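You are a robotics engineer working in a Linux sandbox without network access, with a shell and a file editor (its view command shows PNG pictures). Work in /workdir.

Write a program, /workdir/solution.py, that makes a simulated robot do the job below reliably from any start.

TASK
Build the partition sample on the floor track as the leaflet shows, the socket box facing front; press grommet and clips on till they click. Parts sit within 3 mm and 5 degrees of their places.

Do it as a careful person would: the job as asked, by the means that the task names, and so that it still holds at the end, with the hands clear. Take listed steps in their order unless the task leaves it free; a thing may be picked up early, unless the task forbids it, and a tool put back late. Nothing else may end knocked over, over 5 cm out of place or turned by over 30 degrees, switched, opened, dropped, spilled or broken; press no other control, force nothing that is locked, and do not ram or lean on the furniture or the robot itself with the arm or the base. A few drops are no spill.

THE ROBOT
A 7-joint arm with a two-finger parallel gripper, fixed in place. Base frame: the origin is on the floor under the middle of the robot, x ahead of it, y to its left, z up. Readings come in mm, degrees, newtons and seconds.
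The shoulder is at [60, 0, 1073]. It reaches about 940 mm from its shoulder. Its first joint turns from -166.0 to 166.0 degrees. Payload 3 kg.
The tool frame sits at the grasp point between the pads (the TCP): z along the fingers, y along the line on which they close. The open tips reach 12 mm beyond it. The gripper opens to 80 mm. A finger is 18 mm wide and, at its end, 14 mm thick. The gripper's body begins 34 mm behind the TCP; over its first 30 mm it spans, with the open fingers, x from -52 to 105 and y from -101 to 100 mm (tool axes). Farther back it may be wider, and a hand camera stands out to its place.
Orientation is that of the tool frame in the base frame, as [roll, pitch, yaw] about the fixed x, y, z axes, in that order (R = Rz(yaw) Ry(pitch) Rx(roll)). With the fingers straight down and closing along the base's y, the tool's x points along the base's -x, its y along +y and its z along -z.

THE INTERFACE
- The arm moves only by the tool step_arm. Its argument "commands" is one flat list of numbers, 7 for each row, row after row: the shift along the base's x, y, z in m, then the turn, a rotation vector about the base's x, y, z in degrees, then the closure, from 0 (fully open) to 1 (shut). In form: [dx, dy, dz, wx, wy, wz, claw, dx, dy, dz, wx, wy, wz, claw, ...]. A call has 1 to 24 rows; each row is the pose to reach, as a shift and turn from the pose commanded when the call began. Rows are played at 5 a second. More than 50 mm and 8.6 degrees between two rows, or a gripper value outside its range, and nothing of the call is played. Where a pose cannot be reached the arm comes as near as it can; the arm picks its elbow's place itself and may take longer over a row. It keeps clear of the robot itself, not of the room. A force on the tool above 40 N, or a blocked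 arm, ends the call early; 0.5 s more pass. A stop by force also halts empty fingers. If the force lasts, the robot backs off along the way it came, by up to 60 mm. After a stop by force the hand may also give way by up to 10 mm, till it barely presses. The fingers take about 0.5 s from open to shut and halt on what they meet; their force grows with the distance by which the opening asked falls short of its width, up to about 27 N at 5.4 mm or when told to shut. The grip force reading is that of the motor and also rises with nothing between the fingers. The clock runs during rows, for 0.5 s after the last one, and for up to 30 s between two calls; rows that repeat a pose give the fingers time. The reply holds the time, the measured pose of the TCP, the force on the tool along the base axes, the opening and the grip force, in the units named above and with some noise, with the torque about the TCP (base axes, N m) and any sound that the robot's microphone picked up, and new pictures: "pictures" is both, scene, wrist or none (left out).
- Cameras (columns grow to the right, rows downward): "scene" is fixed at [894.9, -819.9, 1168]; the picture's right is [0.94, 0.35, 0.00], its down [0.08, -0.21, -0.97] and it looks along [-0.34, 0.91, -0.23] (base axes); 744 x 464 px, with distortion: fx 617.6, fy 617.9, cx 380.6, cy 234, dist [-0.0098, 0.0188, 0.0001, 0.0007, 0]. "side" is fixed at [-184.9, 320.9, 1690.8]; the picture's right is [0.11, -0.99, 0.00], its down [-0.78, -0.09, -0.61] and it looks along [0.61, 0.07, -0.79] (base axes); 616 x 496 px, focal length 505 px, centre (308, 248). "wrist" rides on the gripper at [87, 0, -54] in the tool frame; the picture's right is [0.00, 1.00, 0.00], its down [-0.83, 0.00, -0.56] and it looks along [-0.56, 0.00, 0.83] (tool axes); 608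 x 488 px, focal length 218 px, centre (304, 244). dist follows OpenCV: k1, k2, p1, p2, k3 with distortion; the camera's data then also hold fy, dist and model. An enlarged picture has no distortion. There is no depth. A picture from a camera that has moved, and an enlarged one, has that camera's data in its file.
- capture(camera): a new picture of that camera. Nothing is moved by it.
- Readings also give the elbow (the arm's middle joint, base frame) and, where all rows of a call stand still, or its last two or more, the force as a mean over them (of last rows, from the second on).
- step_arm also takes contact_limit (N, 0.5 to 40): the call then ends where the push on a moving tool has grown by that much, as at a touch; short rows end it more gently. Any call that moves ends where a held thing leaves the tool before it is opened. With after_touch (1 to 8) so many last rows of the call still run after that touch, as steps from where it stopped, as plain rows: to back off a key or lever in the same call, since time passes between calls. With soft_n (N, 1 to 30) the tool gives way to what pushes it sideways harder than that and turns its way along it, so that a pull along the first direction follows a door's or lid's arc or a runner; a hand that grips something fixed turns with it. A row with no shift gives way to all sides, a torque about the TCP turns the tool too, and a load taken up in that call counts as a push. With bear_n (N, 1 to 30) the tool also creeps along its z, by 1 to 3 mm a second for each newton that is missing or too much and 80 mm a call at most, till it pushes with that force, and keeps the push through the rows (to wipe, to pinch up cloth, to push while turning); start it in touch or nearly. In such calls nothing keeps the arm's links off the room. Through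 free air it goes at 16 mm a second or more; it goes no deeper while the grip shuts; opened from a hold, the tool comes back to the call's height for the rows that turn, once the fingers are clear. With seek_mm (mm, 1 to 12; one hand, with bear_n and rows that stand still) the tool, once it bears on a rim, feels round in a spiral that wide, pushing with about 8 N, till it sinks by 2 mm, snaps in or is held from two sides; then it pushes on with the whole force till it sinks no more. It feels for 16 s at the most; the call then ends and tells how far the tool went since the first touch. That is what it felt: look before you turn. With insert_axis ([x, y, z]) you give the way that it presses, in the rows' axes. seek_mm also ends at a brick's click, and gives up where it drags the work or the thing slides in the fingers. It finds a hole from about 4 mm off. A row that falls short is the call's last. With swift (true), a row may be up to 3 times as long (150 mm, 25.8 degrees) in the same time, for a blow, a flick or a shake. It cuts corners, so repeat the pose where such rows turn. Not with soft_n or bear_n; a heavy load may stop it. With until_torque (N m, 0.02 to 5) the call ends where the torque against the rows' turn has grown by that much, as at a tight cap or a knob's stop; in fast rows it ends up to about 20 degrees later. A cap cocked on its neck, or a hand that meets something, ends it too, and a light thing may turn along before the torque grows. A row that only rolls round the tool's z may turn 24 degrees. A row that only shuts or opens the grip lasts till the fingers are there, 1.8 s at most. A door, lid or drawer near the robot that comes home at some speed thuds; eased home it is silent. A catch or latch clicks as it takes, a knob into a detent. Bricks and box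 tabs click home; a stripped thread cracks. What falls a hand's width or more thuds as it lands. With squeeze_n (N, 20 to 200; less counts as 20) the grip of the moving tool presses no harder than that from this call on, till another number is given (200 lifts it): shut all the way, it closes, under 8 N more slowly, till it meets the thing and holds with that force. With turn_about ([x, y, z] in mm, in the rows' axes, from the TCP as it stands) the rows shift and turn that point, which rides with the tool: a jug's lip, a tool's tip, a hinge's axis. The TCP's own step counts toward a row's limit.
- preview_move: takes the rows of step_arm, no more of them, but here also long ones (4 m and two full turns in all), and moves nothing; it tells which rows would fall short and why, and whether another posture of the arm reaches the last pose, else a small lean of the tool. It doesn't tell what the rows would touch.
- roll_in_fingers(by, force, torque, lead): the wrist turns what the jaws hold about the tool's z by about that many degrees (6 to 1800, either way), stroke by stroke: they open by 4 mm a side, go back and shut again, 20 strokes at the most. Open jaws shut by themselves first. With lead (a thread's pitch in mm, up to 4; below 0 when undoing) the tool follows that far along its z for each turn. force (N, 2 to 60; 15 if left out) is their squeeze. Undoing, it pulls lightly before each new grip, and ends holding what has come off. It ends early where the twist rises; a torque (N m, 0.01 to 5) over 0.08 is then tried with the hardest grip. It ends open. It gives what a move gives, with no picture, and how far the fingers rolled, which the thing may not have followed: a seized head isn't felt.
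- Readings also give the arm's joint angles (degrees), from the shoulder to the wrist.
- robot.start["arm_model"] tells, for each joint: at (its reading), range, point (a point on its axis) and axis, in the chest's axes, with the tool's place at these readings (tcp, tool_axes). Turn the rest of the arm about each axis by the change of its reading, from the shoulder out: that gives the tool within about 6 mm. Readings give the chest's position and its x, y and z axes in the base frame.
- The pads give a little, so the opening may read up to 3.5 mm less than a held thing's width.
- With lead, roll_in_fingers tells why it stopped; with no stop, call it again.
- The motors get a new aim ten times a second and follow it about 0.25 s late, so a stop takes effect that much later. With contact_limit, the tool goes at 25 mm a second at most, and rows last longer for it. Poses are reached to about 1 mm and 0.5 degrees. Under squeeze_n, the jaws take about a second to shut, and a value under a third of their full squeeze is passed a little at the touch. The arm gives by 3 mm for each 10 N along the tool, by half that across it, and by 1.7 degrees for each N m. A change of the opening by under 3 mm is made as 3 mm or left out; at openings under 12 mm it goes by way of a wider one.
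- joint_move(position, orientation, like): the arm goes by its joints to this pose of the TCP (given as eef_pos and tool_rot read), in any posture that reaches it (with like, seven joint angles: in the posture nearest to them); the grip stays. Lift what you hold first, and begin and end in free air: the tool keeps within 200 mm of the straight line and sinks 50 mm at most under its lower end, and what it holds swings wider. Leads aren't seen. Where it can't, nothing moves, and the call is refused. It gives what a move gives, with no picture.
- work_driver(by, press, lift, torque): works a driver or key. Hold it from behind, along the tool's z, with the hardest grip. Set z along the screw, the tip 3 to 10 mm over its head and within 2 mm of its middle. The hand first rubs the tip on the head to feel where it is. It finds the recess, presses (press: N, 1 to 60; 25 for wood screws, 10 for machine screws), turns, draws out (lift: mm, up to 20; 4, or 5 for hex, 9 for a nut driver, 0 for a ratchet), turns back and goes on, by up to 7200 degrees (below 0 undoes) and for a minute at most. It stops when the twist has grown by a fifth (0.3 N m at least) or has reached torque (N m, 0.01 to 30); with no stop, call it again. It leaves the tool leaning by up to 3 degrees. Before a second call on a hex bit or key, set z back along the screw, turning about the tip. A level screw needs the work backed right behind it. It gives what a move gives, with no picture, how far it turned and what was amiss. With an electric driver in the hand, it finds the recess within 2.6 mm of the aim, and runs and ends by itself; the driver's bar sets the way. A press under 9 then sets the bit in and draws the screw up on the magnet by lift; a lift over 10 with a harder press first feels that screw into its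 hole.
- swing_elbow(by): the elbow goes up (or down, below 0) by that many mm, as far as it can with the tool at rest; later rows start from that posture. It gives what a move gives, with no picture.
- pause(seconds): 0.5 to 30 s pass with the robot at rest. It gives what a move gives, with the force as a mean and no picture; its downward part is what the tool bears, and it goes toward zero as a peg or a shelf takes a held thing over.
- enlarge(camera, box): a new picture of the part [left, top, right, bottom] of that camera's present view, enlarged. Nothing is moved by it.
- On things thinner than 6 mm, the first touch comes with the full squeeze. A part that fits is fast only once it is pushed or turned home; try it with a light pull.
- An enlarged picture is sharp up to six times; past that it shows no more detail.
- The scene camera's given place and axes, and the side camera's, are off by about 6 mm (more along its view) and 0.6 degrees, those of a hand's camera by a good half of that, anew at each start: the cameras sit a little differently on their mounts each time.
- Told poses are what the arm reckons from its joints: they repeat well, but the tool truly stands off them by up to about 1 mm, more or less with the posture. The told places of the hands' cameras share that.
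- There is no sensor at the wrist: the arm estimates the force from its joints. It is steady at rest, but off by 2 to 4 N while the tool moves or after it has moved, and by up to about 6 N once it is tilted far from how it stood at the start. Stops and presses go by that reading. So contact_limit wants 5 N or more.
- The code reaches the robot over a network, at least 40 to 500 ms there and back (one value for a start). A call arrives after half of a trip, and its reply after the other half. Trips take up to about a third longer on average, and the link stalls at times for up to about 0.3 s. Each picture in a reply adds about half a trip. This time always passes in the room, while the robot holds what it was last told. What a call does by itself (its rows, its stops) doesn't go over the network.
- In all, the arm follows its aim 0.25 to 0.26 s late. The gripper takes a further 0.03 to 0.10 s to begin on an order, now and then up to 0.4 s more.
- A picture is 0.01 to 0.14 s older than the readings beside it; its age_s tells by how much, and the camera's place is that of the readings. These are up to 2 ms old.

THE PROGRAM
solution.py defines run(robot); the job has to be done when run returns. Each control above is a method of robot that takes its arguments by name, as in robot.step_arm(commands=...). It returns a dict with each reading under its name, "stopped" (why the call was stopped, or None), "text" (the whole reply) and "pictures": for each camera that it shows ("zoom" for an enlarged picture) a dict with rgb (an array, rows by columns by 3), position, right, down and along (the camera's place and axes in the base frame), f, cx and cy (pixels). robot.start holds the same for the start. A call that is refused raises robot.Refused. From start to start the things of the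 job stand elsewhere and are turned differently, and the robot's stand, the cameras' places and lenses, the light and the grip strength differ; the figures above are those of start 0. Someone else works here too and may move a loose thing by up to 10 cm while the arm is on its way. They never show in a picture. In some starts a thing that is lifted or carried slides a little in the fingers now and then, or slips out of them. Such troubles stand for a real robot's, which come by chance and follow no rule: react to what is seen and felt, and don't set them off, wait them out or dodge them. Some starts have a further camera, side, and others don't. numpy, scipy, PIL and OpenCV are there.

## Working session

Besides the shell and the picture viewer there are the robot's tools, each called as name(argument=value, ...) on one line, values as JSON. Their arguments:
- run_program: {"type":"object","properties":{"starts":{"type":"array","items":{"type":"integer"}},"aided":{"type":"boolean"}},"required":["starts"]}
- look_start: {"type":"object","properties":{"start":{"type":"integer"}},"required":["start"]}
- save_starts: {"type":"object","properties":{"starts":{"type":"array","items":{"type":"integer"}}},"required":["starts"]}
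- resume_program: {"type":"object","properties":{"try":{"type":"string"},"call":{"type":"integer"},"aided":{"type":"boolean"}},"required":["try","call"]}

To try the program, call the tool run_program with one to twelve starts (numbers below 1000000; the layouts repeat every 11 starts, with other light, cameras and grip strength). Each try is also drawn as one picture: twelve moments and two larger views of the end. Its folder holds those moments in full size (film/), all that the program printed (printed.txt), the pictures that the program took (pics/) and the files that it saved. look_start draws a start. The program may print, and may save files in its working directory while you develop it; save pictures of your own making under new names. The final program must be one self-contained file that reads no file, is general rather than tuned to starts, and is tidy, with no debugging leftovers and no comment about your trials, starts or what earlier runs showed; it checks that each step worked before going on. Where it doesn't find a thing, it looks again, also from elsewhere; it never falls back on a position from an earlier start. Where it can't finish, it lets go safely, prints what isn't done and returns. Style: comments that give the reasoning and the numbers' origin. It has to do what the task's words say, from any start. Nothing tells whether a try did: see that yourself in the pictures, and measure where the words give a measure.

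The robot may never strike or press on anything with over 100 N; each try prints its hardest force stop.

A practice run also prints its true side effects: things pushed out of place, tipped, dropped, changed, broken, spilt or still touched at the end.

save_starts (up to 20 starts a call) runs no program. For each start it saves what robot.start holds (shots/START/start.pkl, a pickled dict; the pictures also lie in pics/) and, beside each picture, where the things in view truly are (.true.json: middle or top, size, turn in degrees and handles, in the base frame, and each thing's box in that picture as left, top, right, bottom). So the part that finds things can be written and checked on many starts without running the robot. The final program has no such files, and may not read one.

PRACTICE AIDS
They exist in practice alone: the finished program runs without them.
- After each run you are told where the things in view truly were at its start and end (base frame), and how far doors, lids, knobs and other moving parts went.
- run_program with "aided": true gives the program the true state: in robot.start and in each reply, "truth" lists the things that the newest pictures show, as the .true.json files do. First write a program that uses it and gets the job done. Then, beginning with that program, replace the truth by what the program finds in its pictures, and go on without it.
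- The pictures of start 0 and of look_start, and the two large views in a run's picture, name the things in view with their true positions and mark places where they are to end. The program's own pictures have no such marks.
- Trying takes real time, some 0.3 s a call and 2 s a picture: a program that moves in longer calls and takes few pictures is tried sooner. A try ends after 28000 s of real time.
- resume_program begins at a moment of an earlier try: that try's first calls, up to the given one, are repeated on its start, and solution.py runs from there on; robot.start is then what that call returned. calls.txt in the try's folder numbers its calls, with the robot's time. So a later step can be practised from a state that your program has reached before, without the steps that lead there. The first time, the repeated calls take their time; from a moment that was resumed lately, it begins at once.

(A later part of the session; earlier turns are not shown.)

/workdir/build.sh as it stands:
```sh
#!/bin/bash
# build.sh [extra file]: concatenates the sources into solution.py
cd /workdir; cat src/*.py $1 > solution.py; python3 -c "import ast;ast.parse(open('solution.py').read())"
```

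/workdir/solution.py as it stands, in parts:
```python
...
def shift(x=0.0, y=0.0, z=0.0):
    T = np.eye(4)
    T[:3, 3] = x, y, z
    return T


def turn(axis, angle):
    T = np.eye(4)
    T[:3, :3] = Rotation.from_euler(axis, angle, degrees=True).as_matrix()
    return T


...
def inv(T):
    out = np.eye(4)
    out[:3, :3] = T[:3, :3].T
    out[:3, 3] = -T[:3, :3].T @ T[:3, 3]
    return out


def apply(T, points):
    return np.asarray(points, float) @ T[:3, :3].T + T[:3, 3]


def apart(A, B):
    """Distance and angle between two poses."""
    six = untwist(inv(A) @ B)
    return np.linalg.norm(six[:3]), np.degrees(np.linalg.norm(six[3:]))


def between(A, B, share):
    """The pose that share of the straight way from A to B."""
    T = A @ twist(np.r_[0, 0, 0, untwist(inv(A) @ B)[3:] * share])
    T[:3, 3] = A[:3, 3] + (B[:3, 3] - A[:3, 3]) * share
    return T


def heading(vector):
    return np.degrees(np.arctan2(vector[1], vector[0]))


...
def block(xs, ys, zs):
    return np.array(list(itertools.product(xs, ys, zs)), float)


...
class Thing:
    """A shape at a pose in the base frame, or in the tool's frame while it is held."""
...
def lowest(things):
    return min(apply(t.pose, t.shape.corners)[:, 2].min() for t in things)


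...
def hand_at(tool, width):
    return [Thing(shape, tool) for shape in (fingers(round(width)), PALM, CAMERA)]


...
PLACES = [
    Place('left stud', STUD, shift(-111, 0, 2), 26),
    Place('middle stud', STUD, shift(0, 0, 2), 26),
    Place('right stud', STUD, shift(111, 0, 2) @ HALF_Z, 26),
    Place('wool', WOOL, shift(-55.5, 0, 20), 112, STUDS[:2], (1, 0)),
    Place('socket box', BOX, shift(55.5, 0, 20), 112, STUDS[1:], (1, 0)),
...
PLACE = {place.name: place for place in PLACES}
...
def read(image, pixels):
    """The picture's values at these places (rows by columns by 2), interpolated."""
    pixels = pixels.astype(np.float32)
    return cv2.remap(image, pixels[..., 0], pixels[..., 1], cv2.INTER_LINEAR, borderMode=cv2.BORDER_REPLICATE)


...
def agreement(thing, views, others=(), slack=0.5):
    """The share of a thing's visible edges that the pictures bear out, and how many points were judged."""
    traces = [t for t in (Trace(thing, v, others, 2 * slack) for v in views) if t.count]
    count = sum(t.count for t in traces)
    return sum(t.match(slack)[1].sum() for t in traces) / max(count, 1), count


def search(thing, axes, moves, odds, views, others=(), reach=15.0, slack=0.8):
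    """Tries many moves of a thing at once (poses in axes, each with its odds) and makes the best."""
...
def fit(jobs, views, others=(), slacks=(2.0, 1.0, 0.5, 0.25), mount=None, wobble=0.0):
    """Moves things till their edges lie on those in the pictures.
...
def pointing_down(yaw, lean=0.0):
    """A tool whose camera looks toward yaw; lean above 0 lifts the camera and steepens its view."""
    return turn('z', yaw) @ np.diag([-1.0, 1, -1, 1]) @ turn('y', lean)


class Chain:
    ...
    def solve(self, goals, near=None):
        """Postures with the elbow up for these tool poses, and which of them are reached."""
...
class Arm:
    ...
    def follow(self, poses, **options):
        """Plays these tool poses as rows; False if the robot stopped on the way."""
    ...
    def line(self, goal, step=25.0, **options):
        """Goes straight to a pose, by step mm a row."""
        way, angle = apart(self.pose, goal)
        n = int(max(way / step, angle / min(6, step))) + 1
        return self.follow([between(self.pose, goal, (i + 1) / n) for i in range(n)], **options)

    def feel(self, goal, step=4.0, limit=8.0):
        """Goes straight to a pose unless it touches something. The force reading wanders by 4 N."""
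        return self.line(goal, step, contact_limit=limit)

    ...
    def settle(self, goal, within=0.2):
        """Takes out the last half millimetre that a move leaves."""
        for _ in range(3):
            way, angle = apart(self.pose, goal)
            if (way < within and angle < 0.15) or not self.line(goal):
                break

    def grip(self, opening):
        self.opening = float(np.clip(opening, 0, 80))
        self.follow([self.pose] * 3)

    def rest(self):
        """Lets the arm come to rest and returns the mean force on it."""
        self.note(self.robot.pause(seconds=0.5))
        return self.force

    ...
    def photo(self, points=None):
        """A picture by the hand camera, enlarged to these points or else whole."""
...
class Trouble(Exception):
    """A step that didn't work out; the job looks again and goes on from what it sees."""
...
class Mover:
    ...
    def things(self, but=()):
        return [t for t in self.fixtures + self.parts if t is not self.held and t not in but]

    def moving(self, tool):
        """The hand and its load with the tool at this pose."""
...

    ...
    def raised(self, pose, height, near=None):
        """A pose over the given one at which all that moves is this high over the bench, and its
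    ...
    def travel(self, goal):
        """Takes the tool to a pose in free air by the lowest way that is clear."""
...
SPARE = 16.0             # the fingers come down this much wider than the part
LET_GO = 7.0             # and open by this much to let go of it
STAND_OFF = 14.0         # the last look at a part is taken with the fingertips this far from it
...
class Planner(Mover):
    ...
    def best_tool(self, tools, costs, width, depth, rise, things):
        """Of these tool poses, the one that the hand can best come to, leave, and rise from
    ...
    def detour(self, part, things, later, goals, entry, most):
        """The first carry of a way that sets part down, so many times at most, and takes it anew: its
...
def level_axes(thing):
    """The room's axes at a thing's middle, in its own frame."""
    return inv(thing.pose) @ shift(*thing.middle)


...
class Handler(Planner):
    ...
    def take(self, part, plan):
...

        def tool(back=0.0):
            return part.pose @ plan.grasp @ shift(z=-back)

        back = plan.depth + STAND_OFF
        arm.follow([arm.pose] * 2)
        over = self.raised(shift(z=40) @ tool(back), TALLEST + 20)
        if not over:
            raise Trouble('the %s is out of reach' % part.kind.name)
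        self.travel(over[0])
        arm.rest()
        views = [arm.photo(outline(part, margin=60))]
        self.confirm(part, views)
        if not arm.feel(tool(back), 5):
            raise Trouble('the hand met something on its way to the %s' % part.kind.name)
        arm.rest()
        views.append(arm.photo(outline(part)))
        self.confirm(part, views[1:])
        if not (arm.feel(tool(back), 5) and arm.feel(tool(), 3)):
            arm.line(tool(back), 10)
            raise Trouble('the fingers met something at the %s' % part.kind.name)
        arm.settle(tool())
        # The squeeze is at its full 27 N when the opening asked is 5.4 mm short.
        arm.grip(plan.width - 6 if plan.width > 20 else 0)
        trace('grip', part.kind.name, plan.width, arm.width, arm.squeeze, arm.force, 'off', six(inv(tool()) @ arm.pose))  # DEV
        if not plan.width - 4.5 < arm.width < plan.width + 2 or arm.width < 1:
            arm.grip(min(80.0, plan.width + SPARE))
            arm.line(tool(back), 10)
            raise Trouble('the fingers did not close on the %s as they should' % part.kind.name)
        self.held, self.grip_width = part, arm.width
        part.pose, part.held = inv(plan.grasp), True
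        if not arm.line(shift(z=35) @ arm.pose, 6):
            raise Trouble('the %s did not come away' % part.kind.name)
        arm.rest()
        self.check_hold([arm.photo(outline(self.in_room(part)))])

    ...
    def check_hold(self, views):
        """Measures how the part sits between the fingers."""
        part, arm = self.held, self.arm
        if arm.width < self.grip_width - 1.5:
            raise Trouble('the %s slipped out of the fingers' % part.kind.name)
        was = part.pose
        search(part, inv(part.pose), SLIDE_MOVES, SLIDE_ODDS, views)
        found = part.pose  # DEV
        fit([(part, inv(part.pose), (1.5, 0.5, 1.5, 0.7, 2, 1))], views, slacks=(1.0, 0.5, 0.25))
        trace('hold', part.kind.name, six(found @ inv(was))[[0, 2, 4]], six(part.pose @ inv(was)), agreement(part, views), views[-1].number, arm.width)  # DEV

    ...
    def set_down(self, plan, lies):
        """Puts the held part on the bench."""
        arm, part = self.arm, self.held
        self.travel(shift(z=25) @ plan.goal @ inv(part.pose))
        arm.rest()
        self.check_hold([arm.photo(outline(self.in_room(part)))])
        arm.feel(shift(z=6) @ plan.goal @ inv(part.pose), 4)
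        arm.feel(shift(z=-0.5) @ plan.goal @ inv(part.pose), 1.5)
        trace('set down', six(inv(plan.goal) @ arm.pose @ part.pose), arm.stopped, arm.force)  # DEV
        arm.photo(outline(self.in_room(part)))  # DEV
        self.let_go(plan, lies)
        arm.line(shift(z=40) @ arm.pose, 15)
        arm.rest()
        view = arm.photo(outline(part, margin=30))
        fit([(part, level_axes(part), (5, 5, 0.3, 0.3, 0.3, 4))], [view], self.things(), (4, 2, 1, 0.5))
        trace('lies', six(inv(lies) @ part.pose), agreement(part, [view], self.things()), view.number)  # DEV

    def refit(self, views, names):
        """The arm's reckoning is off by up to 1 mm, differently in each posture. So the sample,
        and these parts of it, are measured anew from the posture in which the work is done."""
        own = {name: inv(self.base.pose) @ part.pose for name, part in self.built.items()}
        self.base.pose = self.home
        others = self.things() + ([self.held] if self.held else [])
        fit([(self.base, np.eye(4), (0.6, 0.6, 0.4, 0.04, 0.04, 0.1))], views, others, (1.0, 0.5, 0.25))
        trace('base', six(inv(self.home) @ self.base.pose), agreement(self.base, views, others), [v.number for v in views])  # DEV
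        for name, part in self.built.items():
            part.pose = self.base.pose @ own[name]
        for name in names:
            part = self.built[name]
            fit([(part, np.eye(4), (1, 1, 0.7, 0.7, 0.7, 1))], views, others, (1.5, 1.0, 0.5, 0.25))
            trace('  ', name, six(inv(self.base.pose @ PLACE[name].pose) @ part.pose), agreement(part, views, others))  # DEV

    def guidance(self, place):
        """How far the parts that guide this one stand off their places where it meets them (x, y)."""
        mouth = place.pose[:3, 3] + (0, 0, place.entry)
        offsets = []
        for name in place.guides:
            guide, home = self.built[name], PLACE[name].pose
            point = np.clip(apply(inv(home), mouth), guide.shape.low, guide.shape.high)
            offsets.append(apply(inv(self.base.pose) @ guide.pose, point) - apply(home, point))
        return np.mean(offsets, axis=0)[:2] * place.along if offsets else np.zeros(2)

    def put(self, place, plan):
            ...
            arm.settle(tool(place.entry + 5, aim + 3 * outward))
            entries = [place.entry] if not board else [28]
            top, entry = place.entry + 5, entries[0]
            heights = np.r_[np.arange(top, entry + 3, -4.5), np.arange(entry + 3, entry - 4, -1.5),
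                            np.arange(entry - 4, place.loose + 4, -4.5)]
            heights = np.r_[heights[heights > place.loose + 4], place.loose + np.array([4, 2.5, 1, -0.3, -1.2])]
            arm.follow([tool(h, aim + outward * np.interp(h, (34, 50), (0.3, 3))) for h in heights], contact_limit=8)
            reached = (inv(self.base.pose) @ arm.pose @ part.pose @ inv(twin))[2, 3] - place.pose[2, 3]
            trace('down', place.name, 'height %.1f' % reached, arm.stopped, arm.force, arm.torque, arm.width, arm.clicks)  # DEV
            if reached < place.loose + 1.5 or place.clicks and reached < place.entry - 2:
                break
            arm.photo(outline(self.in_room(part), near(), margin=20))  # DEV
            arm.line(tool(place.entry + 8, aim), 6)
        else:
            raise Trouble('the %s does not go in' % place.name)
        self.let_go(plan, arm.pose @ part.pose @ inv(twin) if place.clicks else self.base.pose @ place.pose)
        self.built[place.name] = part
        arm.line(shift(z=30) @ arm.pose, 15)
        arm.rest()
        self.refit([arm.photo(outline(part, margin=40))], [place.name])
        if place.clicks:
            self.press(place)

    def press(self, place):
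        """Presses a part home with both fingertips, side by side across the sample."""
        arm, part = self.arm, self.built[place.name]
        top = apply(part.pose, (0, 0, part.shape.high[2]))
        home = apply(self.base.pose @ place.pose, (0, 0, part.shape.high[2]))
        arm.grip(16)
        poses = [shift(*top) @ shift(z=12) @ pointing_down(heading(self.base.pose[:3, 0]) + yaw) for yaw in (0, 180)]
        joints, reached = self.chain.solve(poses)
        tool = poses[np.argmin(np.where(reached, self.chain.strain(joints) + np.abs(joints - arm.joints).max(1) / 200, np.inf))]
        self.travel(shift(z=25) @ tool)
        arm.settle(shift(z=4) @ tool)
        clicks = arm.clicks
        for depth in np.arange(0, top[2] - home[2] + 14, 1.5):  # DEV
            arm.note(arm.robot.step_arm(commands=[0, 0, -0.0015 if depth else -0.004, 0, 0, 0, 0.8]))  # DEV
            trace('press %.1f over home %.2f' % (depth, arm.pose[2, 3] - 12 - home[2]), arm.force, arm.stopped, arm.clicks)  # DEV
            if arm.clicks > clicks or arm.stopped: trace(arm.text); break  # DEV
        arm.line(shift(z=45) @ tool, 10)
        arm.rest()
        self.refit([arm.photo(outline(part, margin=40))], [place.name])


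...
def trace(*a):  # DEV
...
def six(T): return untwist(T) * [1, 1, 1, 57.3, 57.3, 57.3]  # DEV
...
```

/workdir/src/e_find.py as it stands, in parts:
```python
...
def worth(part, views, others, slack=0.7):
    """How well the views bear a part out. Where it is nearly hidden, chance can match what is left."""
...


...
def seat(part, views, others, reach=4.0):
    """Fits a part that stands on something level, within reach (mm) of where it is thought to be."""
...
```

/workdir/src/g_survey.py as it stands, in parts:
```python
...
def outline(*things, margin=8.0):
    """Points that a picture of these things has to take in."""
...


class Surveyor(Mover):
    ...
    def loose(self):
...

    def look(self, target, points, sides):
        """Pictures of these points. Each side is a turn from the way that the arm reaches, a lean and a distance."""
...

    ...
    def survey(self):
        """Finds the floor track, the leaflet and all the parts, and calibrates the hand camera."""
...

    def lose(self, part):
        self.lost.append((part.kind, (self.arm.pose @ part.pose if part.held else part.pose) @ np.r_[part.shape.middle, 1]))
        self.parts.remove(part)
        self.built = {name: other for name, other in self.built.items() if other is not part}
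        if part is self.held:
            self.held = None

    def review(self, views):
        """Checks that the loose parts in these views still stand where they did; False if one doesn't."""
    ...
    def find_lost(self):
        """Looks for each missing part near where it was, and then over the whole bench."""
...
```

```bash
cd /workdir; cat > src/i_handle.py <<'EOF'
# ---------------------------------------------------------------------------
# Taking a part, setting it down, putting it in and pressing it home.
# ---------------------------------------------------------------------------

# A part can slide between the pads, along the tool's x and z, and swing about the line between them.
SLIDES = block(np.arange(-9, 9.1, 1.5), np.arange(-6, 15.1, 1.5), np.arange(-21, 21.1, 1.5))
SLIDE_MOVES = np.array([shift(x, 0, z) @ turn('y', angle) for x, z, angle in SLIDES])
# Where to aim (mm) at each try to get a part in. The closest fits leave 0.6 mm a side.
DITHER = (0, 0), (0, 0), (0.9, 0), (-0.9, 0), (0, 0.9), (0, -0.9), (1.8, 0), (-1.8, 0)
# The task allows 3 mm and 5 degrees; the rest is left for errors of measuring.
NEAR_ENOUGH = 2.2, 3.5


class Handler(Planner):

    def __init__(self, robot):
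        super().__init__(robot)
        self.hold = None         # the plan by which the held part was taken
        self.grip_width = 0.0
        self.clicked = set()     # the names of the places whose parts have clicked home

    def in_room(self, part):
        return Thing(part.shape, self.arm.pose @ part.pose) if part.held else part

    def goals(self, place):
        return self.home @ shift(z=place.loose) @ place.pose @ np.array(place.kind.twins)

    def still_photo(self, *things, margin=8.0):
        self.arm.rest()
        return self.arm.photo(outline(*map(self.in_room, things), margin=margin))

    def confirm(self, part, view):
        """Measures a part anew where it stood; one that isn't there any more is lost."""
        others = self.things()
        was = part.pose  # DEV
        fit([(part, level_axes(part), (2, 2, 0.5, 0.7, 0.7, 2))], [view], others)
        trace('confirm', part.kind.name, six(inv(was) @ part.pose), agreement(part, [view], others), '%.2f' % worth(part, [view], others), view.number)  # DEV
        seen = agreement(part, [view], others, 0.7)
        if seen.count > 25 and seen.share < DOUBTFUL:
            self.lose(part)
            raise Trouble('the %s is not where it was' % part.kind.name)

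    def take(self, part, plan):
        """Looks from above, looks again from close by, and only then closes in and grips."""
        arm, name = self.arm, part.kind.name

        def tool(back=0.0):
            return part.pose @ plan.grasp @ shift(z=-back)

        back = plan.depth + STAND_OFF
        over = self.raised(shift(z=40) @ tool(back), self.tallest + 20)
        if not over:
            raise Trouble('the %s is out of reach' % name)
        arm.grip(plan.width + SPARE)
        self.travel(over[0])
        view = self.still_photo(part, margin=90)
        if not self.review([view]):
            raise Trouble('something near the %s has been moved' % name)
        self.confirm(part, view)
        if not arm.feel(tool(back), 5):
            raise Trouble('the hand met something on its way to the %s' % name)
        self.confirm(part, self.still_photo(part))
        if not (arm.feel(tool(back), 5) and arm.feel(tool(), 3)):
            arm.line(tool(back), 10)
            raise Trouble('the fingers met something at the %s' % name)
        arm.settle(tool())
        # The squeeze is at its full 27 N when the opening asked is 5.4 mm short.
        arm.grip(plan.width - 6 if plan.width > 20 else 0)
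        trace('grip', name, plan.width, arm.width, arm.squeeze, arm.force, 'off', six(inv(tool()) @ arm.pose))  # DEV
        if not max(1, plan.width - 4.5) < arm.width < plan.width + 2:
            arm.grip(plan.width + SPARE)
            arm.line(tool(back), 10)
            raise Trouble('the fingers did not close on the %s as they should' % name)
        self.forget(part)
        self.held, self.hold, self.grip_width = part, plan, arm.width
        part.pose, part.held = inv(plan.grasp), True
        if not arm.line(shift(z=35) @ arm.pose, 6):
            raise Trouble('the %s did not come away' % name)
        self.check_hold(self.still_photo(part))

    def holding(self):
        """Empty fingers close on to the opening asked."""
        return self.arm.width > self.grip_width - 1.5

    def check_hold(self, view):
        """Measures how the part sits between the fingers, in which it may have slid."""
        part = self.held
        if not self.holding():
            raise Trouble('the %s slipped out of the fingers' % part.kind.name)
        was = part.pose  # DEV
        slid = Thing(part.shape, part.pose, True)
        search(slid, inv(slid.pose), SLIDE_MOVES, 1, [view])
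        for thing in (part, slid):
            fit([(thing, inv(thing.pose), (1.5, 0.5, 1.5, 0.7, 2, 1))], [view], slacks=(1.0, 0.5, 0.25))
        trace('hold', part.kind.name, six(part.pose @ inv(was)), '%.2f %d' % agreement(part, [view])[:2], 'slid', six(slid.pose @ inv(was))[[0, 2, 4]], '%.2f' % agreement(slid, [view]).share, view.number, self.arm.width)  # DEV
        if agreement(slid, [view]).share > agreement(part, [view]).share + 0.04:
            part.pose = slid.pose

    def let_go(self, lies):
        """Opens the fingers, draws them back and rises; the part is expected at lies."""
        arm, part = self.arm, self.held
        self.held, part.held, part.pose = None, False, lies
        arm.grip(max(self.hold.width + LET_GO, 14))      # under 12 mm the fingers overshoot
        arm.line(arm.pose @ shift(z=-self.hold.depth - STAND_OFF), 5)
        arm.line(shift(z=30) @ arm.pose, 15)

    def set_down(self, goal, lies):
        """Puts the held part on the bench at goal, from which it settles to lies."""
        arm, part = self.arm, self.held

        def tool(height):
            """If making up for a slide would take the hand into the bench, the part is set down askew."""
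            for share in np.linspace(0, 1, 6):
                pose = goal @ between(inv(part.pose), self.hold.grasp, share)
                pose = shift(z=lowest([Thing(part.shape, goal)]) - lowest([Thing(part.shape, pose @ part.pose)])) @ pose
                if lowest(hand_at(pose, self.hold.width + LET_GO)) > self.bench + 1:
                    break
            return shift(z=height) @ pose

        self.travel(tool(30))
        self.check_hold(self.still_photo(part))
        if not arm.feel(tool(6), 4):
            raise Trouble('the %s met something as it was set down' % part.kind.name)
        arm.feel(tool(-0.3), 1.5)
        trace('set down', six(inv(goal) @ arm.pose @ part.pose), arm.stopped, arm.force)  # DEV
        self.still_photo(part)  # DEV
        self.let_go(lies)
        view = self.still_photo(part, margin=30)
        seat(part, [view], self.things(), 8)
        trace('lies', six(inv(lies) @ part.pose))  # DEV
        self.confirm(part, view)

    def refit(self, views, names):
        """The arm's reckoning is off by up to 1 mm, differently in each posture. So the sample,
        and these parts of it, are measured anew from the posture in which the work is done."""
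        own = {name: inv(self.base.pose) @ part.pose for name, part in self.built.items()}
        self.base.pose = self.home
        others = self.things() + ([self.held] if self.held else [])
        fit([(self.base, np.eye(4), (0.6, 0.6, 0.4, 0.04, 0.04, 0.1))], views, others, (1.0, 0.5, 0.25))
        trace('base', six(inv(self.home) @ self.base.pose), agreement(self.base, views, others), [v.number for v in views])  # DEV
        for name, part in self.built.items():
            part.pose = self.base.pose @ own[name]
        for name in names:
            fit([(self.built[name], np.eye(4), (1, 1, 0.7, 0.7, 0.7, 1))], views, others, (1.5, 1.0, 0.5, 0.25))
            trace('  ', name, six(inv(self.base.pose @ PLACE[name].pose) @ self.built[name].pose), agreement(self.built[name], views, others))  # DEV

    def guidance(self, place):
        """How far the parts that guide this one stand off their places where it meets them (x, y)."""
        mouth = place.pose[:3, 3] + (0, 0, place.entry)
        offsets = []
        for name in place.guides:
            guide, home = self.built[name], PLACE[name].pose
            point = np.clip(apply(inv(home), mouth), guide.shape.low, guide.shape.high)
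            offsets.append(apply(inv(self.base.pose) @ guide.pose, point) - apply(home, point))
        return np.mean(offsets, axis=0)[:2] * place.along if offsets else np.zeros(2)

    def choose_twin(self, place):
        """Of the ways in which the held part fits its place, picks the best for how it really sits
        in the fingers, and renames its axes so that this is the place's own pose."""
        part, hold = self.held, self.hold
        tools = self.goals(place) @ inv(part.pose)
        tilt = np.degrees(np.arccos(np.clip(-tools[:, 2, 2], -1, 1)))
        costs = np.where(tilt < 62, (tilt / 25) ** 2, np.inf)
        number = self.best_tool(tools, costs, hold.width + LET_GO, hold.depth, place.entry + 30, self.things())[1]
        if number is None:
            raise Trouble('the %s has slid too far in the fingers' % place.name)
        twin = part.kind.twins[number]
        part.pose, self.hold = part.pose @ inv(twin), hold._replace(grasp=twin @ hold.grasp)

    def put(self, place):
        """Lowers the held part into its place by sight, ready to stop at a touch, and lets go."""
        arm, part = self.arm, self.held
        self.choose_twin(place)
        target = Thing(part.shape, self.home @ place.pose)

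        def tool(height, aside=(0, 0)):
            return self.base.pose @ shift(*aside, height) @ place.pose @ inv(part.pose)

        # The part hides much of its place, so look from beside it first, on the robot's side.
        side = np.sign(apply(inv(self.home), self.chain.shoulder)[1]) * (120 if part.shape.radius > 100 else 60)
        beside = []
        if self.chain.solve([tool(place.entry + 30, (0, side))])[1][0]:
            self.travel(tool(place.entry + 30, (0, side)))
            beside = [self.still_photo(self.base, target, *(self.built[name] for name in place.guides))]
            self.refit(beside, place.guides)
        self.travel(tool(place.entry + 30))
        clicks = arm.clicks
        for dither in DITHER:
            arm.line(tool(place.entry + 12), 8)
            view = self.still_photo(part, target, margin=20)
            self.check_hold(view)
            self.refit(beside + [view], place.guides)
            if self.lower(place, tool, self.guidance(place) + dither):
                break
        else:
            raise Trouble('the %s does not go in' % place.name)
        self.let_go(arm.pose @ part.pose if place.clicks else self.base.pose @ place.pose)
        self.built[place.name] = part
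        if arm.clicks > clicks:
            self.clicked.add(place.name)
        self.refit([self.still_photo(part, margin=40)], [place.name])

    def lower(self, place, tool, aim):
        """One try to get the held part in, slowest at the mouth; True if it is deep enough to be let go."""
        arm, part = self.arm, self.held
        # A board comes down 3 mm clear of the frame, and meets its rail (20 mm high) last.
        outward = np.array([0, np.sign(place.pose[1, 3])])
        mouth = 25 if outward.any() else place.entry
        heights = np.r_[np.arange(place.entry + 5, mouth + 3, -4.5), np.arange(mouth + 3, mouth - 4, -1.5),
                        np.arange(mouth - 4, 0, -4.5)]
        heights = np.r_[heights[heights > place.loose + 4], place.loose + np.array([4, 2.5, 1, -0.3, -1.2])]
        poses = [tool(height, aim + outward * np.interp(height, (34, 50), (0.3, 3))) for height in heights]
        arm.settle(tool(place.entry + 6, aim + 3 * outward))
        arm.follow(poses, contact_limit=8)
        height = (inv(self.base.pose) @ arm.pose @ part.pose)[2, 3] - place.pose[2, 3]
        trace('down', place.name, 'aim', aim, 'height %.1f' % height, arm.stopped, arm.force, arm.torque, arm.width, arm.clicks)  # DEV
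        if not self.holding():
            raise Trouble('the %s slipped out of the fingers' % place.name)
        if place.clicks: self.still_photo(part, margin=20)  # DEV
        return height < place.loose + 2.5

    def press(self, name, step, most):
        """Presses on a part's top with both fingertips, side by side across the sample. Each step (mm)
        adds about 2.5 N for each mm; it ends at a click, at most newtons, or at the robot's own stop."""
        arm, part = self.arm, self.built[name]
        top = apply(part.pose, (0, 0, part.shape.high[2]))
        opening = max(0, np.ptp(part.shape.corners[:, 1]) - 20)
        tools = np.array([shift(*top) @ shift(z=12) @ pointing_down(heading(self.home[:3, 0]) + yaw) for yaw in (0, 180)])
        number = self.best_tool(shift(z=3) @ tools, np.zeros(2), opening, 0, 25, self.things([part]))[1]
        if number is None:
            raise Trouble('there is no room to press the %s' % name)
        arm.grip(opening)
        self.travel(shift(z=25) @ tools[number])
        arm.settle(shift(z=3) @ tools[number])
        clicks, idle = arm.clicks, arm.rest()[2]
        for _ in range(int(40 / step)):
            moved = arm.follow([shift(z=-step) @ arm.pose])
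            trace('press', name, 'over home %.2f' % (arm.pose[2, 3] - 12 - apply(self.base.pose @ PLACE[name].pose, (0, 0, part.shape.high[2]))[2]), arm.force, arm.stopped, arm.clicks)  # DEV
            if not moved or arm.clicks > clicks or arm.force[2] - idle > most:
                break
        if arm.clicks > clicks:
            self.clicked.add(name)
        part.pose = self.base.pose @ PLACE[name].pose
        arm.line(shift(z=55) @ tools[number], 10)
        self.refit([self.still_photo(part, margin=40)], [name])

    def offset(self, name):
        """How far a part of the sample is from its place: its middle's shift, and its turn."""
        part, home = self.built[name], self.base.pose @ PLACE[name].pose
        return apply(inv(home), part.middle) - part.shape.middle, apart(home, part.pose)[1]

    def sits(self, name):
        way, angle = self.offset(name)
        return np.linalg.norm(way) < NEAR_ENOUGH[0] and angle < NEAR_ENOUGH[1]


EOF
cat > src/j_job.py <<'EOF'
# ---------------------------------------------------------------------------
# The job.
# ---------------------------------------------------------------------------

PATIENCE = 8             # troubles at one step of the leaflet before giving up


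class Builder(Handler):

    def done(self, place):
        return place.name in self.built and (not place.clicks or place.name in self.clicked)

    def fetch(self, place):
        """Takes a part for this place. One that lies the wrong way, or out of the hand's
        way, is first set down so that it can be taken well."""
        goals = self.goals(place)
        for most in (3, 2, 1, 0):
            parts = [part for part in self.loose() if part.kind is place.kind]
            plans = [(self.plan(part, self.things([part]), goals, place.entry), part) for part in parts]
            plans = [pair for pair in plans if pair[0]]
            if plans:
                plan, part = min(plans, key=lambda pair: pair[0].cost)
                trace('plan', place.name, 'cost %.1f' % plan.cost, plan.width, plan.depth, plan.grasp[:3, 3])  # DEV
                return self.take(part, plan)
            for carries, part in itertools.product(range(1, most + 1), parts):
                found = self.detour(part, self.things([part]), goals, place.entry, carries)
                if found:
                    plan, lies = found
                    trace('detour', place.name, carries, 'cost %.1f' % plan.cost, plan.width, plan.depth, plan.grasp[:3, 3])  # DEV
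                    self.take(part, plan)
                    self.set_down(plan.goal, lies)
                    break
            else:
                break
        raise Trouble('there is no way to take the %s' % place.name)

    def work(self, place):
        trace('=====', place.name)  # DEV
        if place.name not in self.built:
            if not self.held:
                self.fetch(place)
            self.put(place)
        for step in (2, 7):
            if place.clicks and place.name not in self.clicked:
                self.press(place.name, step, 45)
        trace('offset', place.name, *self.offset(place.name))  # DEV
        if not self.done(place):
            raise Trouble('the %s did not click' % place.name)

    def recover(self):
        """Gets the hand clear and empty, and finds what has gone missing."""
        arm = self.arm
        if self.held and not self.holding():
            self.lose(self.held)
        rise = self.bench + self.tallest + 20 - lowest(self.moving(arm.pose))
        if rise > 0:
            arm.line(shift(z=rise) @ arm.pose, 10)
        self.find_lost()

    def build(self):
        troubles = collections.Counter()
        upset = bool(self.lost)
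        for place in itertools.cycle(PLACES):
            place = next((place for place in PLACES if not self.done(place)), None)
            if place is None:
                return
            try:
                if upset:
                    self.recover()
                upset = False
                self.work(place)
            except Trouble as trouble:
                print('%s: %s' % (place.name, trouble))
                trace('TROUBLE', trouble, self.arm.stopped)  # DEV
                troubles[place.name] += 1
                upset = True
                if troubles[place.name] >= PATIENCE:
                    return

    def withdraw(self):
        arm = self.arm
        arm.line(shift(z=max(0, self.bench + 300 - lowest(self.moving(arm.pose)))) @ arm.pose, 20)


def run(robot):
    builder = Builder(robot)
    builder.survey()
    builder.build()
    builder.withdraw()
    builder.look(apply(builder.home, (0, 0, 80)), outline(builder.base, *builder.built.values()), [(0, -25, 330)])  # DEV
    print('not done:', [place.name for place in PLACES if not builder.done(place)])
    trace('cpu', time.process_time())  # DEV


EOF
python3 - <<'EOF'
p='/workdir/src/g_survey.py'; s=open(p).read()
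s=s.replace('''    def lose(self, part):
        self.lost.append((part.kind, (self.arm.pose @ part.pose if part.held else part.pose) @ np.r_[part.shape.middle, 1]))
        self.parts.remove(part)
        self.built = {name: other for name, other in self.built.items() if other is not part}
''','''    def forget(self, part):
        """The part no longer counts as built in."""
        self.built = {name: other for name, other in self.built.items() if other is not part}

    def lose(self, part):
        self.lost.append((part.kind, apply(self.arm.pose, part.middle) if part.held else part.middle))
        self.parts.remove(part)
        self.forget(part)
''')
open(p,'w').write(s)
EOF
./build.sh; wc -l solution.py
```

```text
1924 solution.py
```

run_program(starts=[22])

```text
start 22: the program ran to its end; ended at 929 s after 585 calls; force stops 1, the hardest at 40 N; side effects: none; picture: runs/011_start22/film.png
truly, at the start (base frame, mm): steel stud middle [417.0, 690.0, 805.0], turned 171.0 degrees; steel stud middle [304.0, 725.0, 805.0], turned -120.0 degrees; steel stud middle [109.0, 526.0, 805.0], turned -143.0 degrees; wool slab middle [785.0, 283.0, 793.0], turned -178.0 degrees; blue socket box middle [700.0, 51.0, 782.0], turned 100.0 degrees; head track middle [248.0, 383.0, 757.0], turned -51.0 degrees; white conduit middle [598.0, 173.0, 793.0], turned -135.0 degrees; green plasterboard middle [186.0, 646.0, 815.0], turned -45.0 degrees; pink plasterboard middle [231.0, 691.0, 815.0], turned -45.0 degrees; black grommet middle [476.0, 179.0, 748.0], turned 158.0 degrees; orange clip middle [380.0, 161.0, 751.0], turned -118.0 degrees; orange clip middle [580.0, 382.0, 751.0], turned 36.0 degrees
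truly, at the end (base frame, mm): steel stud middle [489.0, 332.0, 825.0], turned 135.0 degrees; steel stud middle [332.0, 488.0, 825.0], turned -45.0 degrees; steel stud middle [410.0, 411.0, 825.0], turned -45.0 degrees; wool slab middle [371.0, 449.0, 831.0], turned -45.0 degrees; blue socket box middle [450.0, 372.0, 820.0], turned -45.0 degrees; head track middle [411.0, 410.0, 882.0], turned -45.0 degrees; white conduit middle [450.0, 371.0, 895.0], turned 30.0 degrees; green plasterboard middle [387.0, 386.0, 825.0], turned -45.0 degrees; pink plasterboard middle [434.0, 434.0, 825.0], turned -45.0 degrees; black grommet middle [451.0, 371.0, 893.0], turned 75.0 degrees; orange clip middle [482.0, 339.0, 888.0], turned -45.0 degrees; orange clip middle [340.0, 480.0, 888.0], turned -45.0 degrees
not done: []
```

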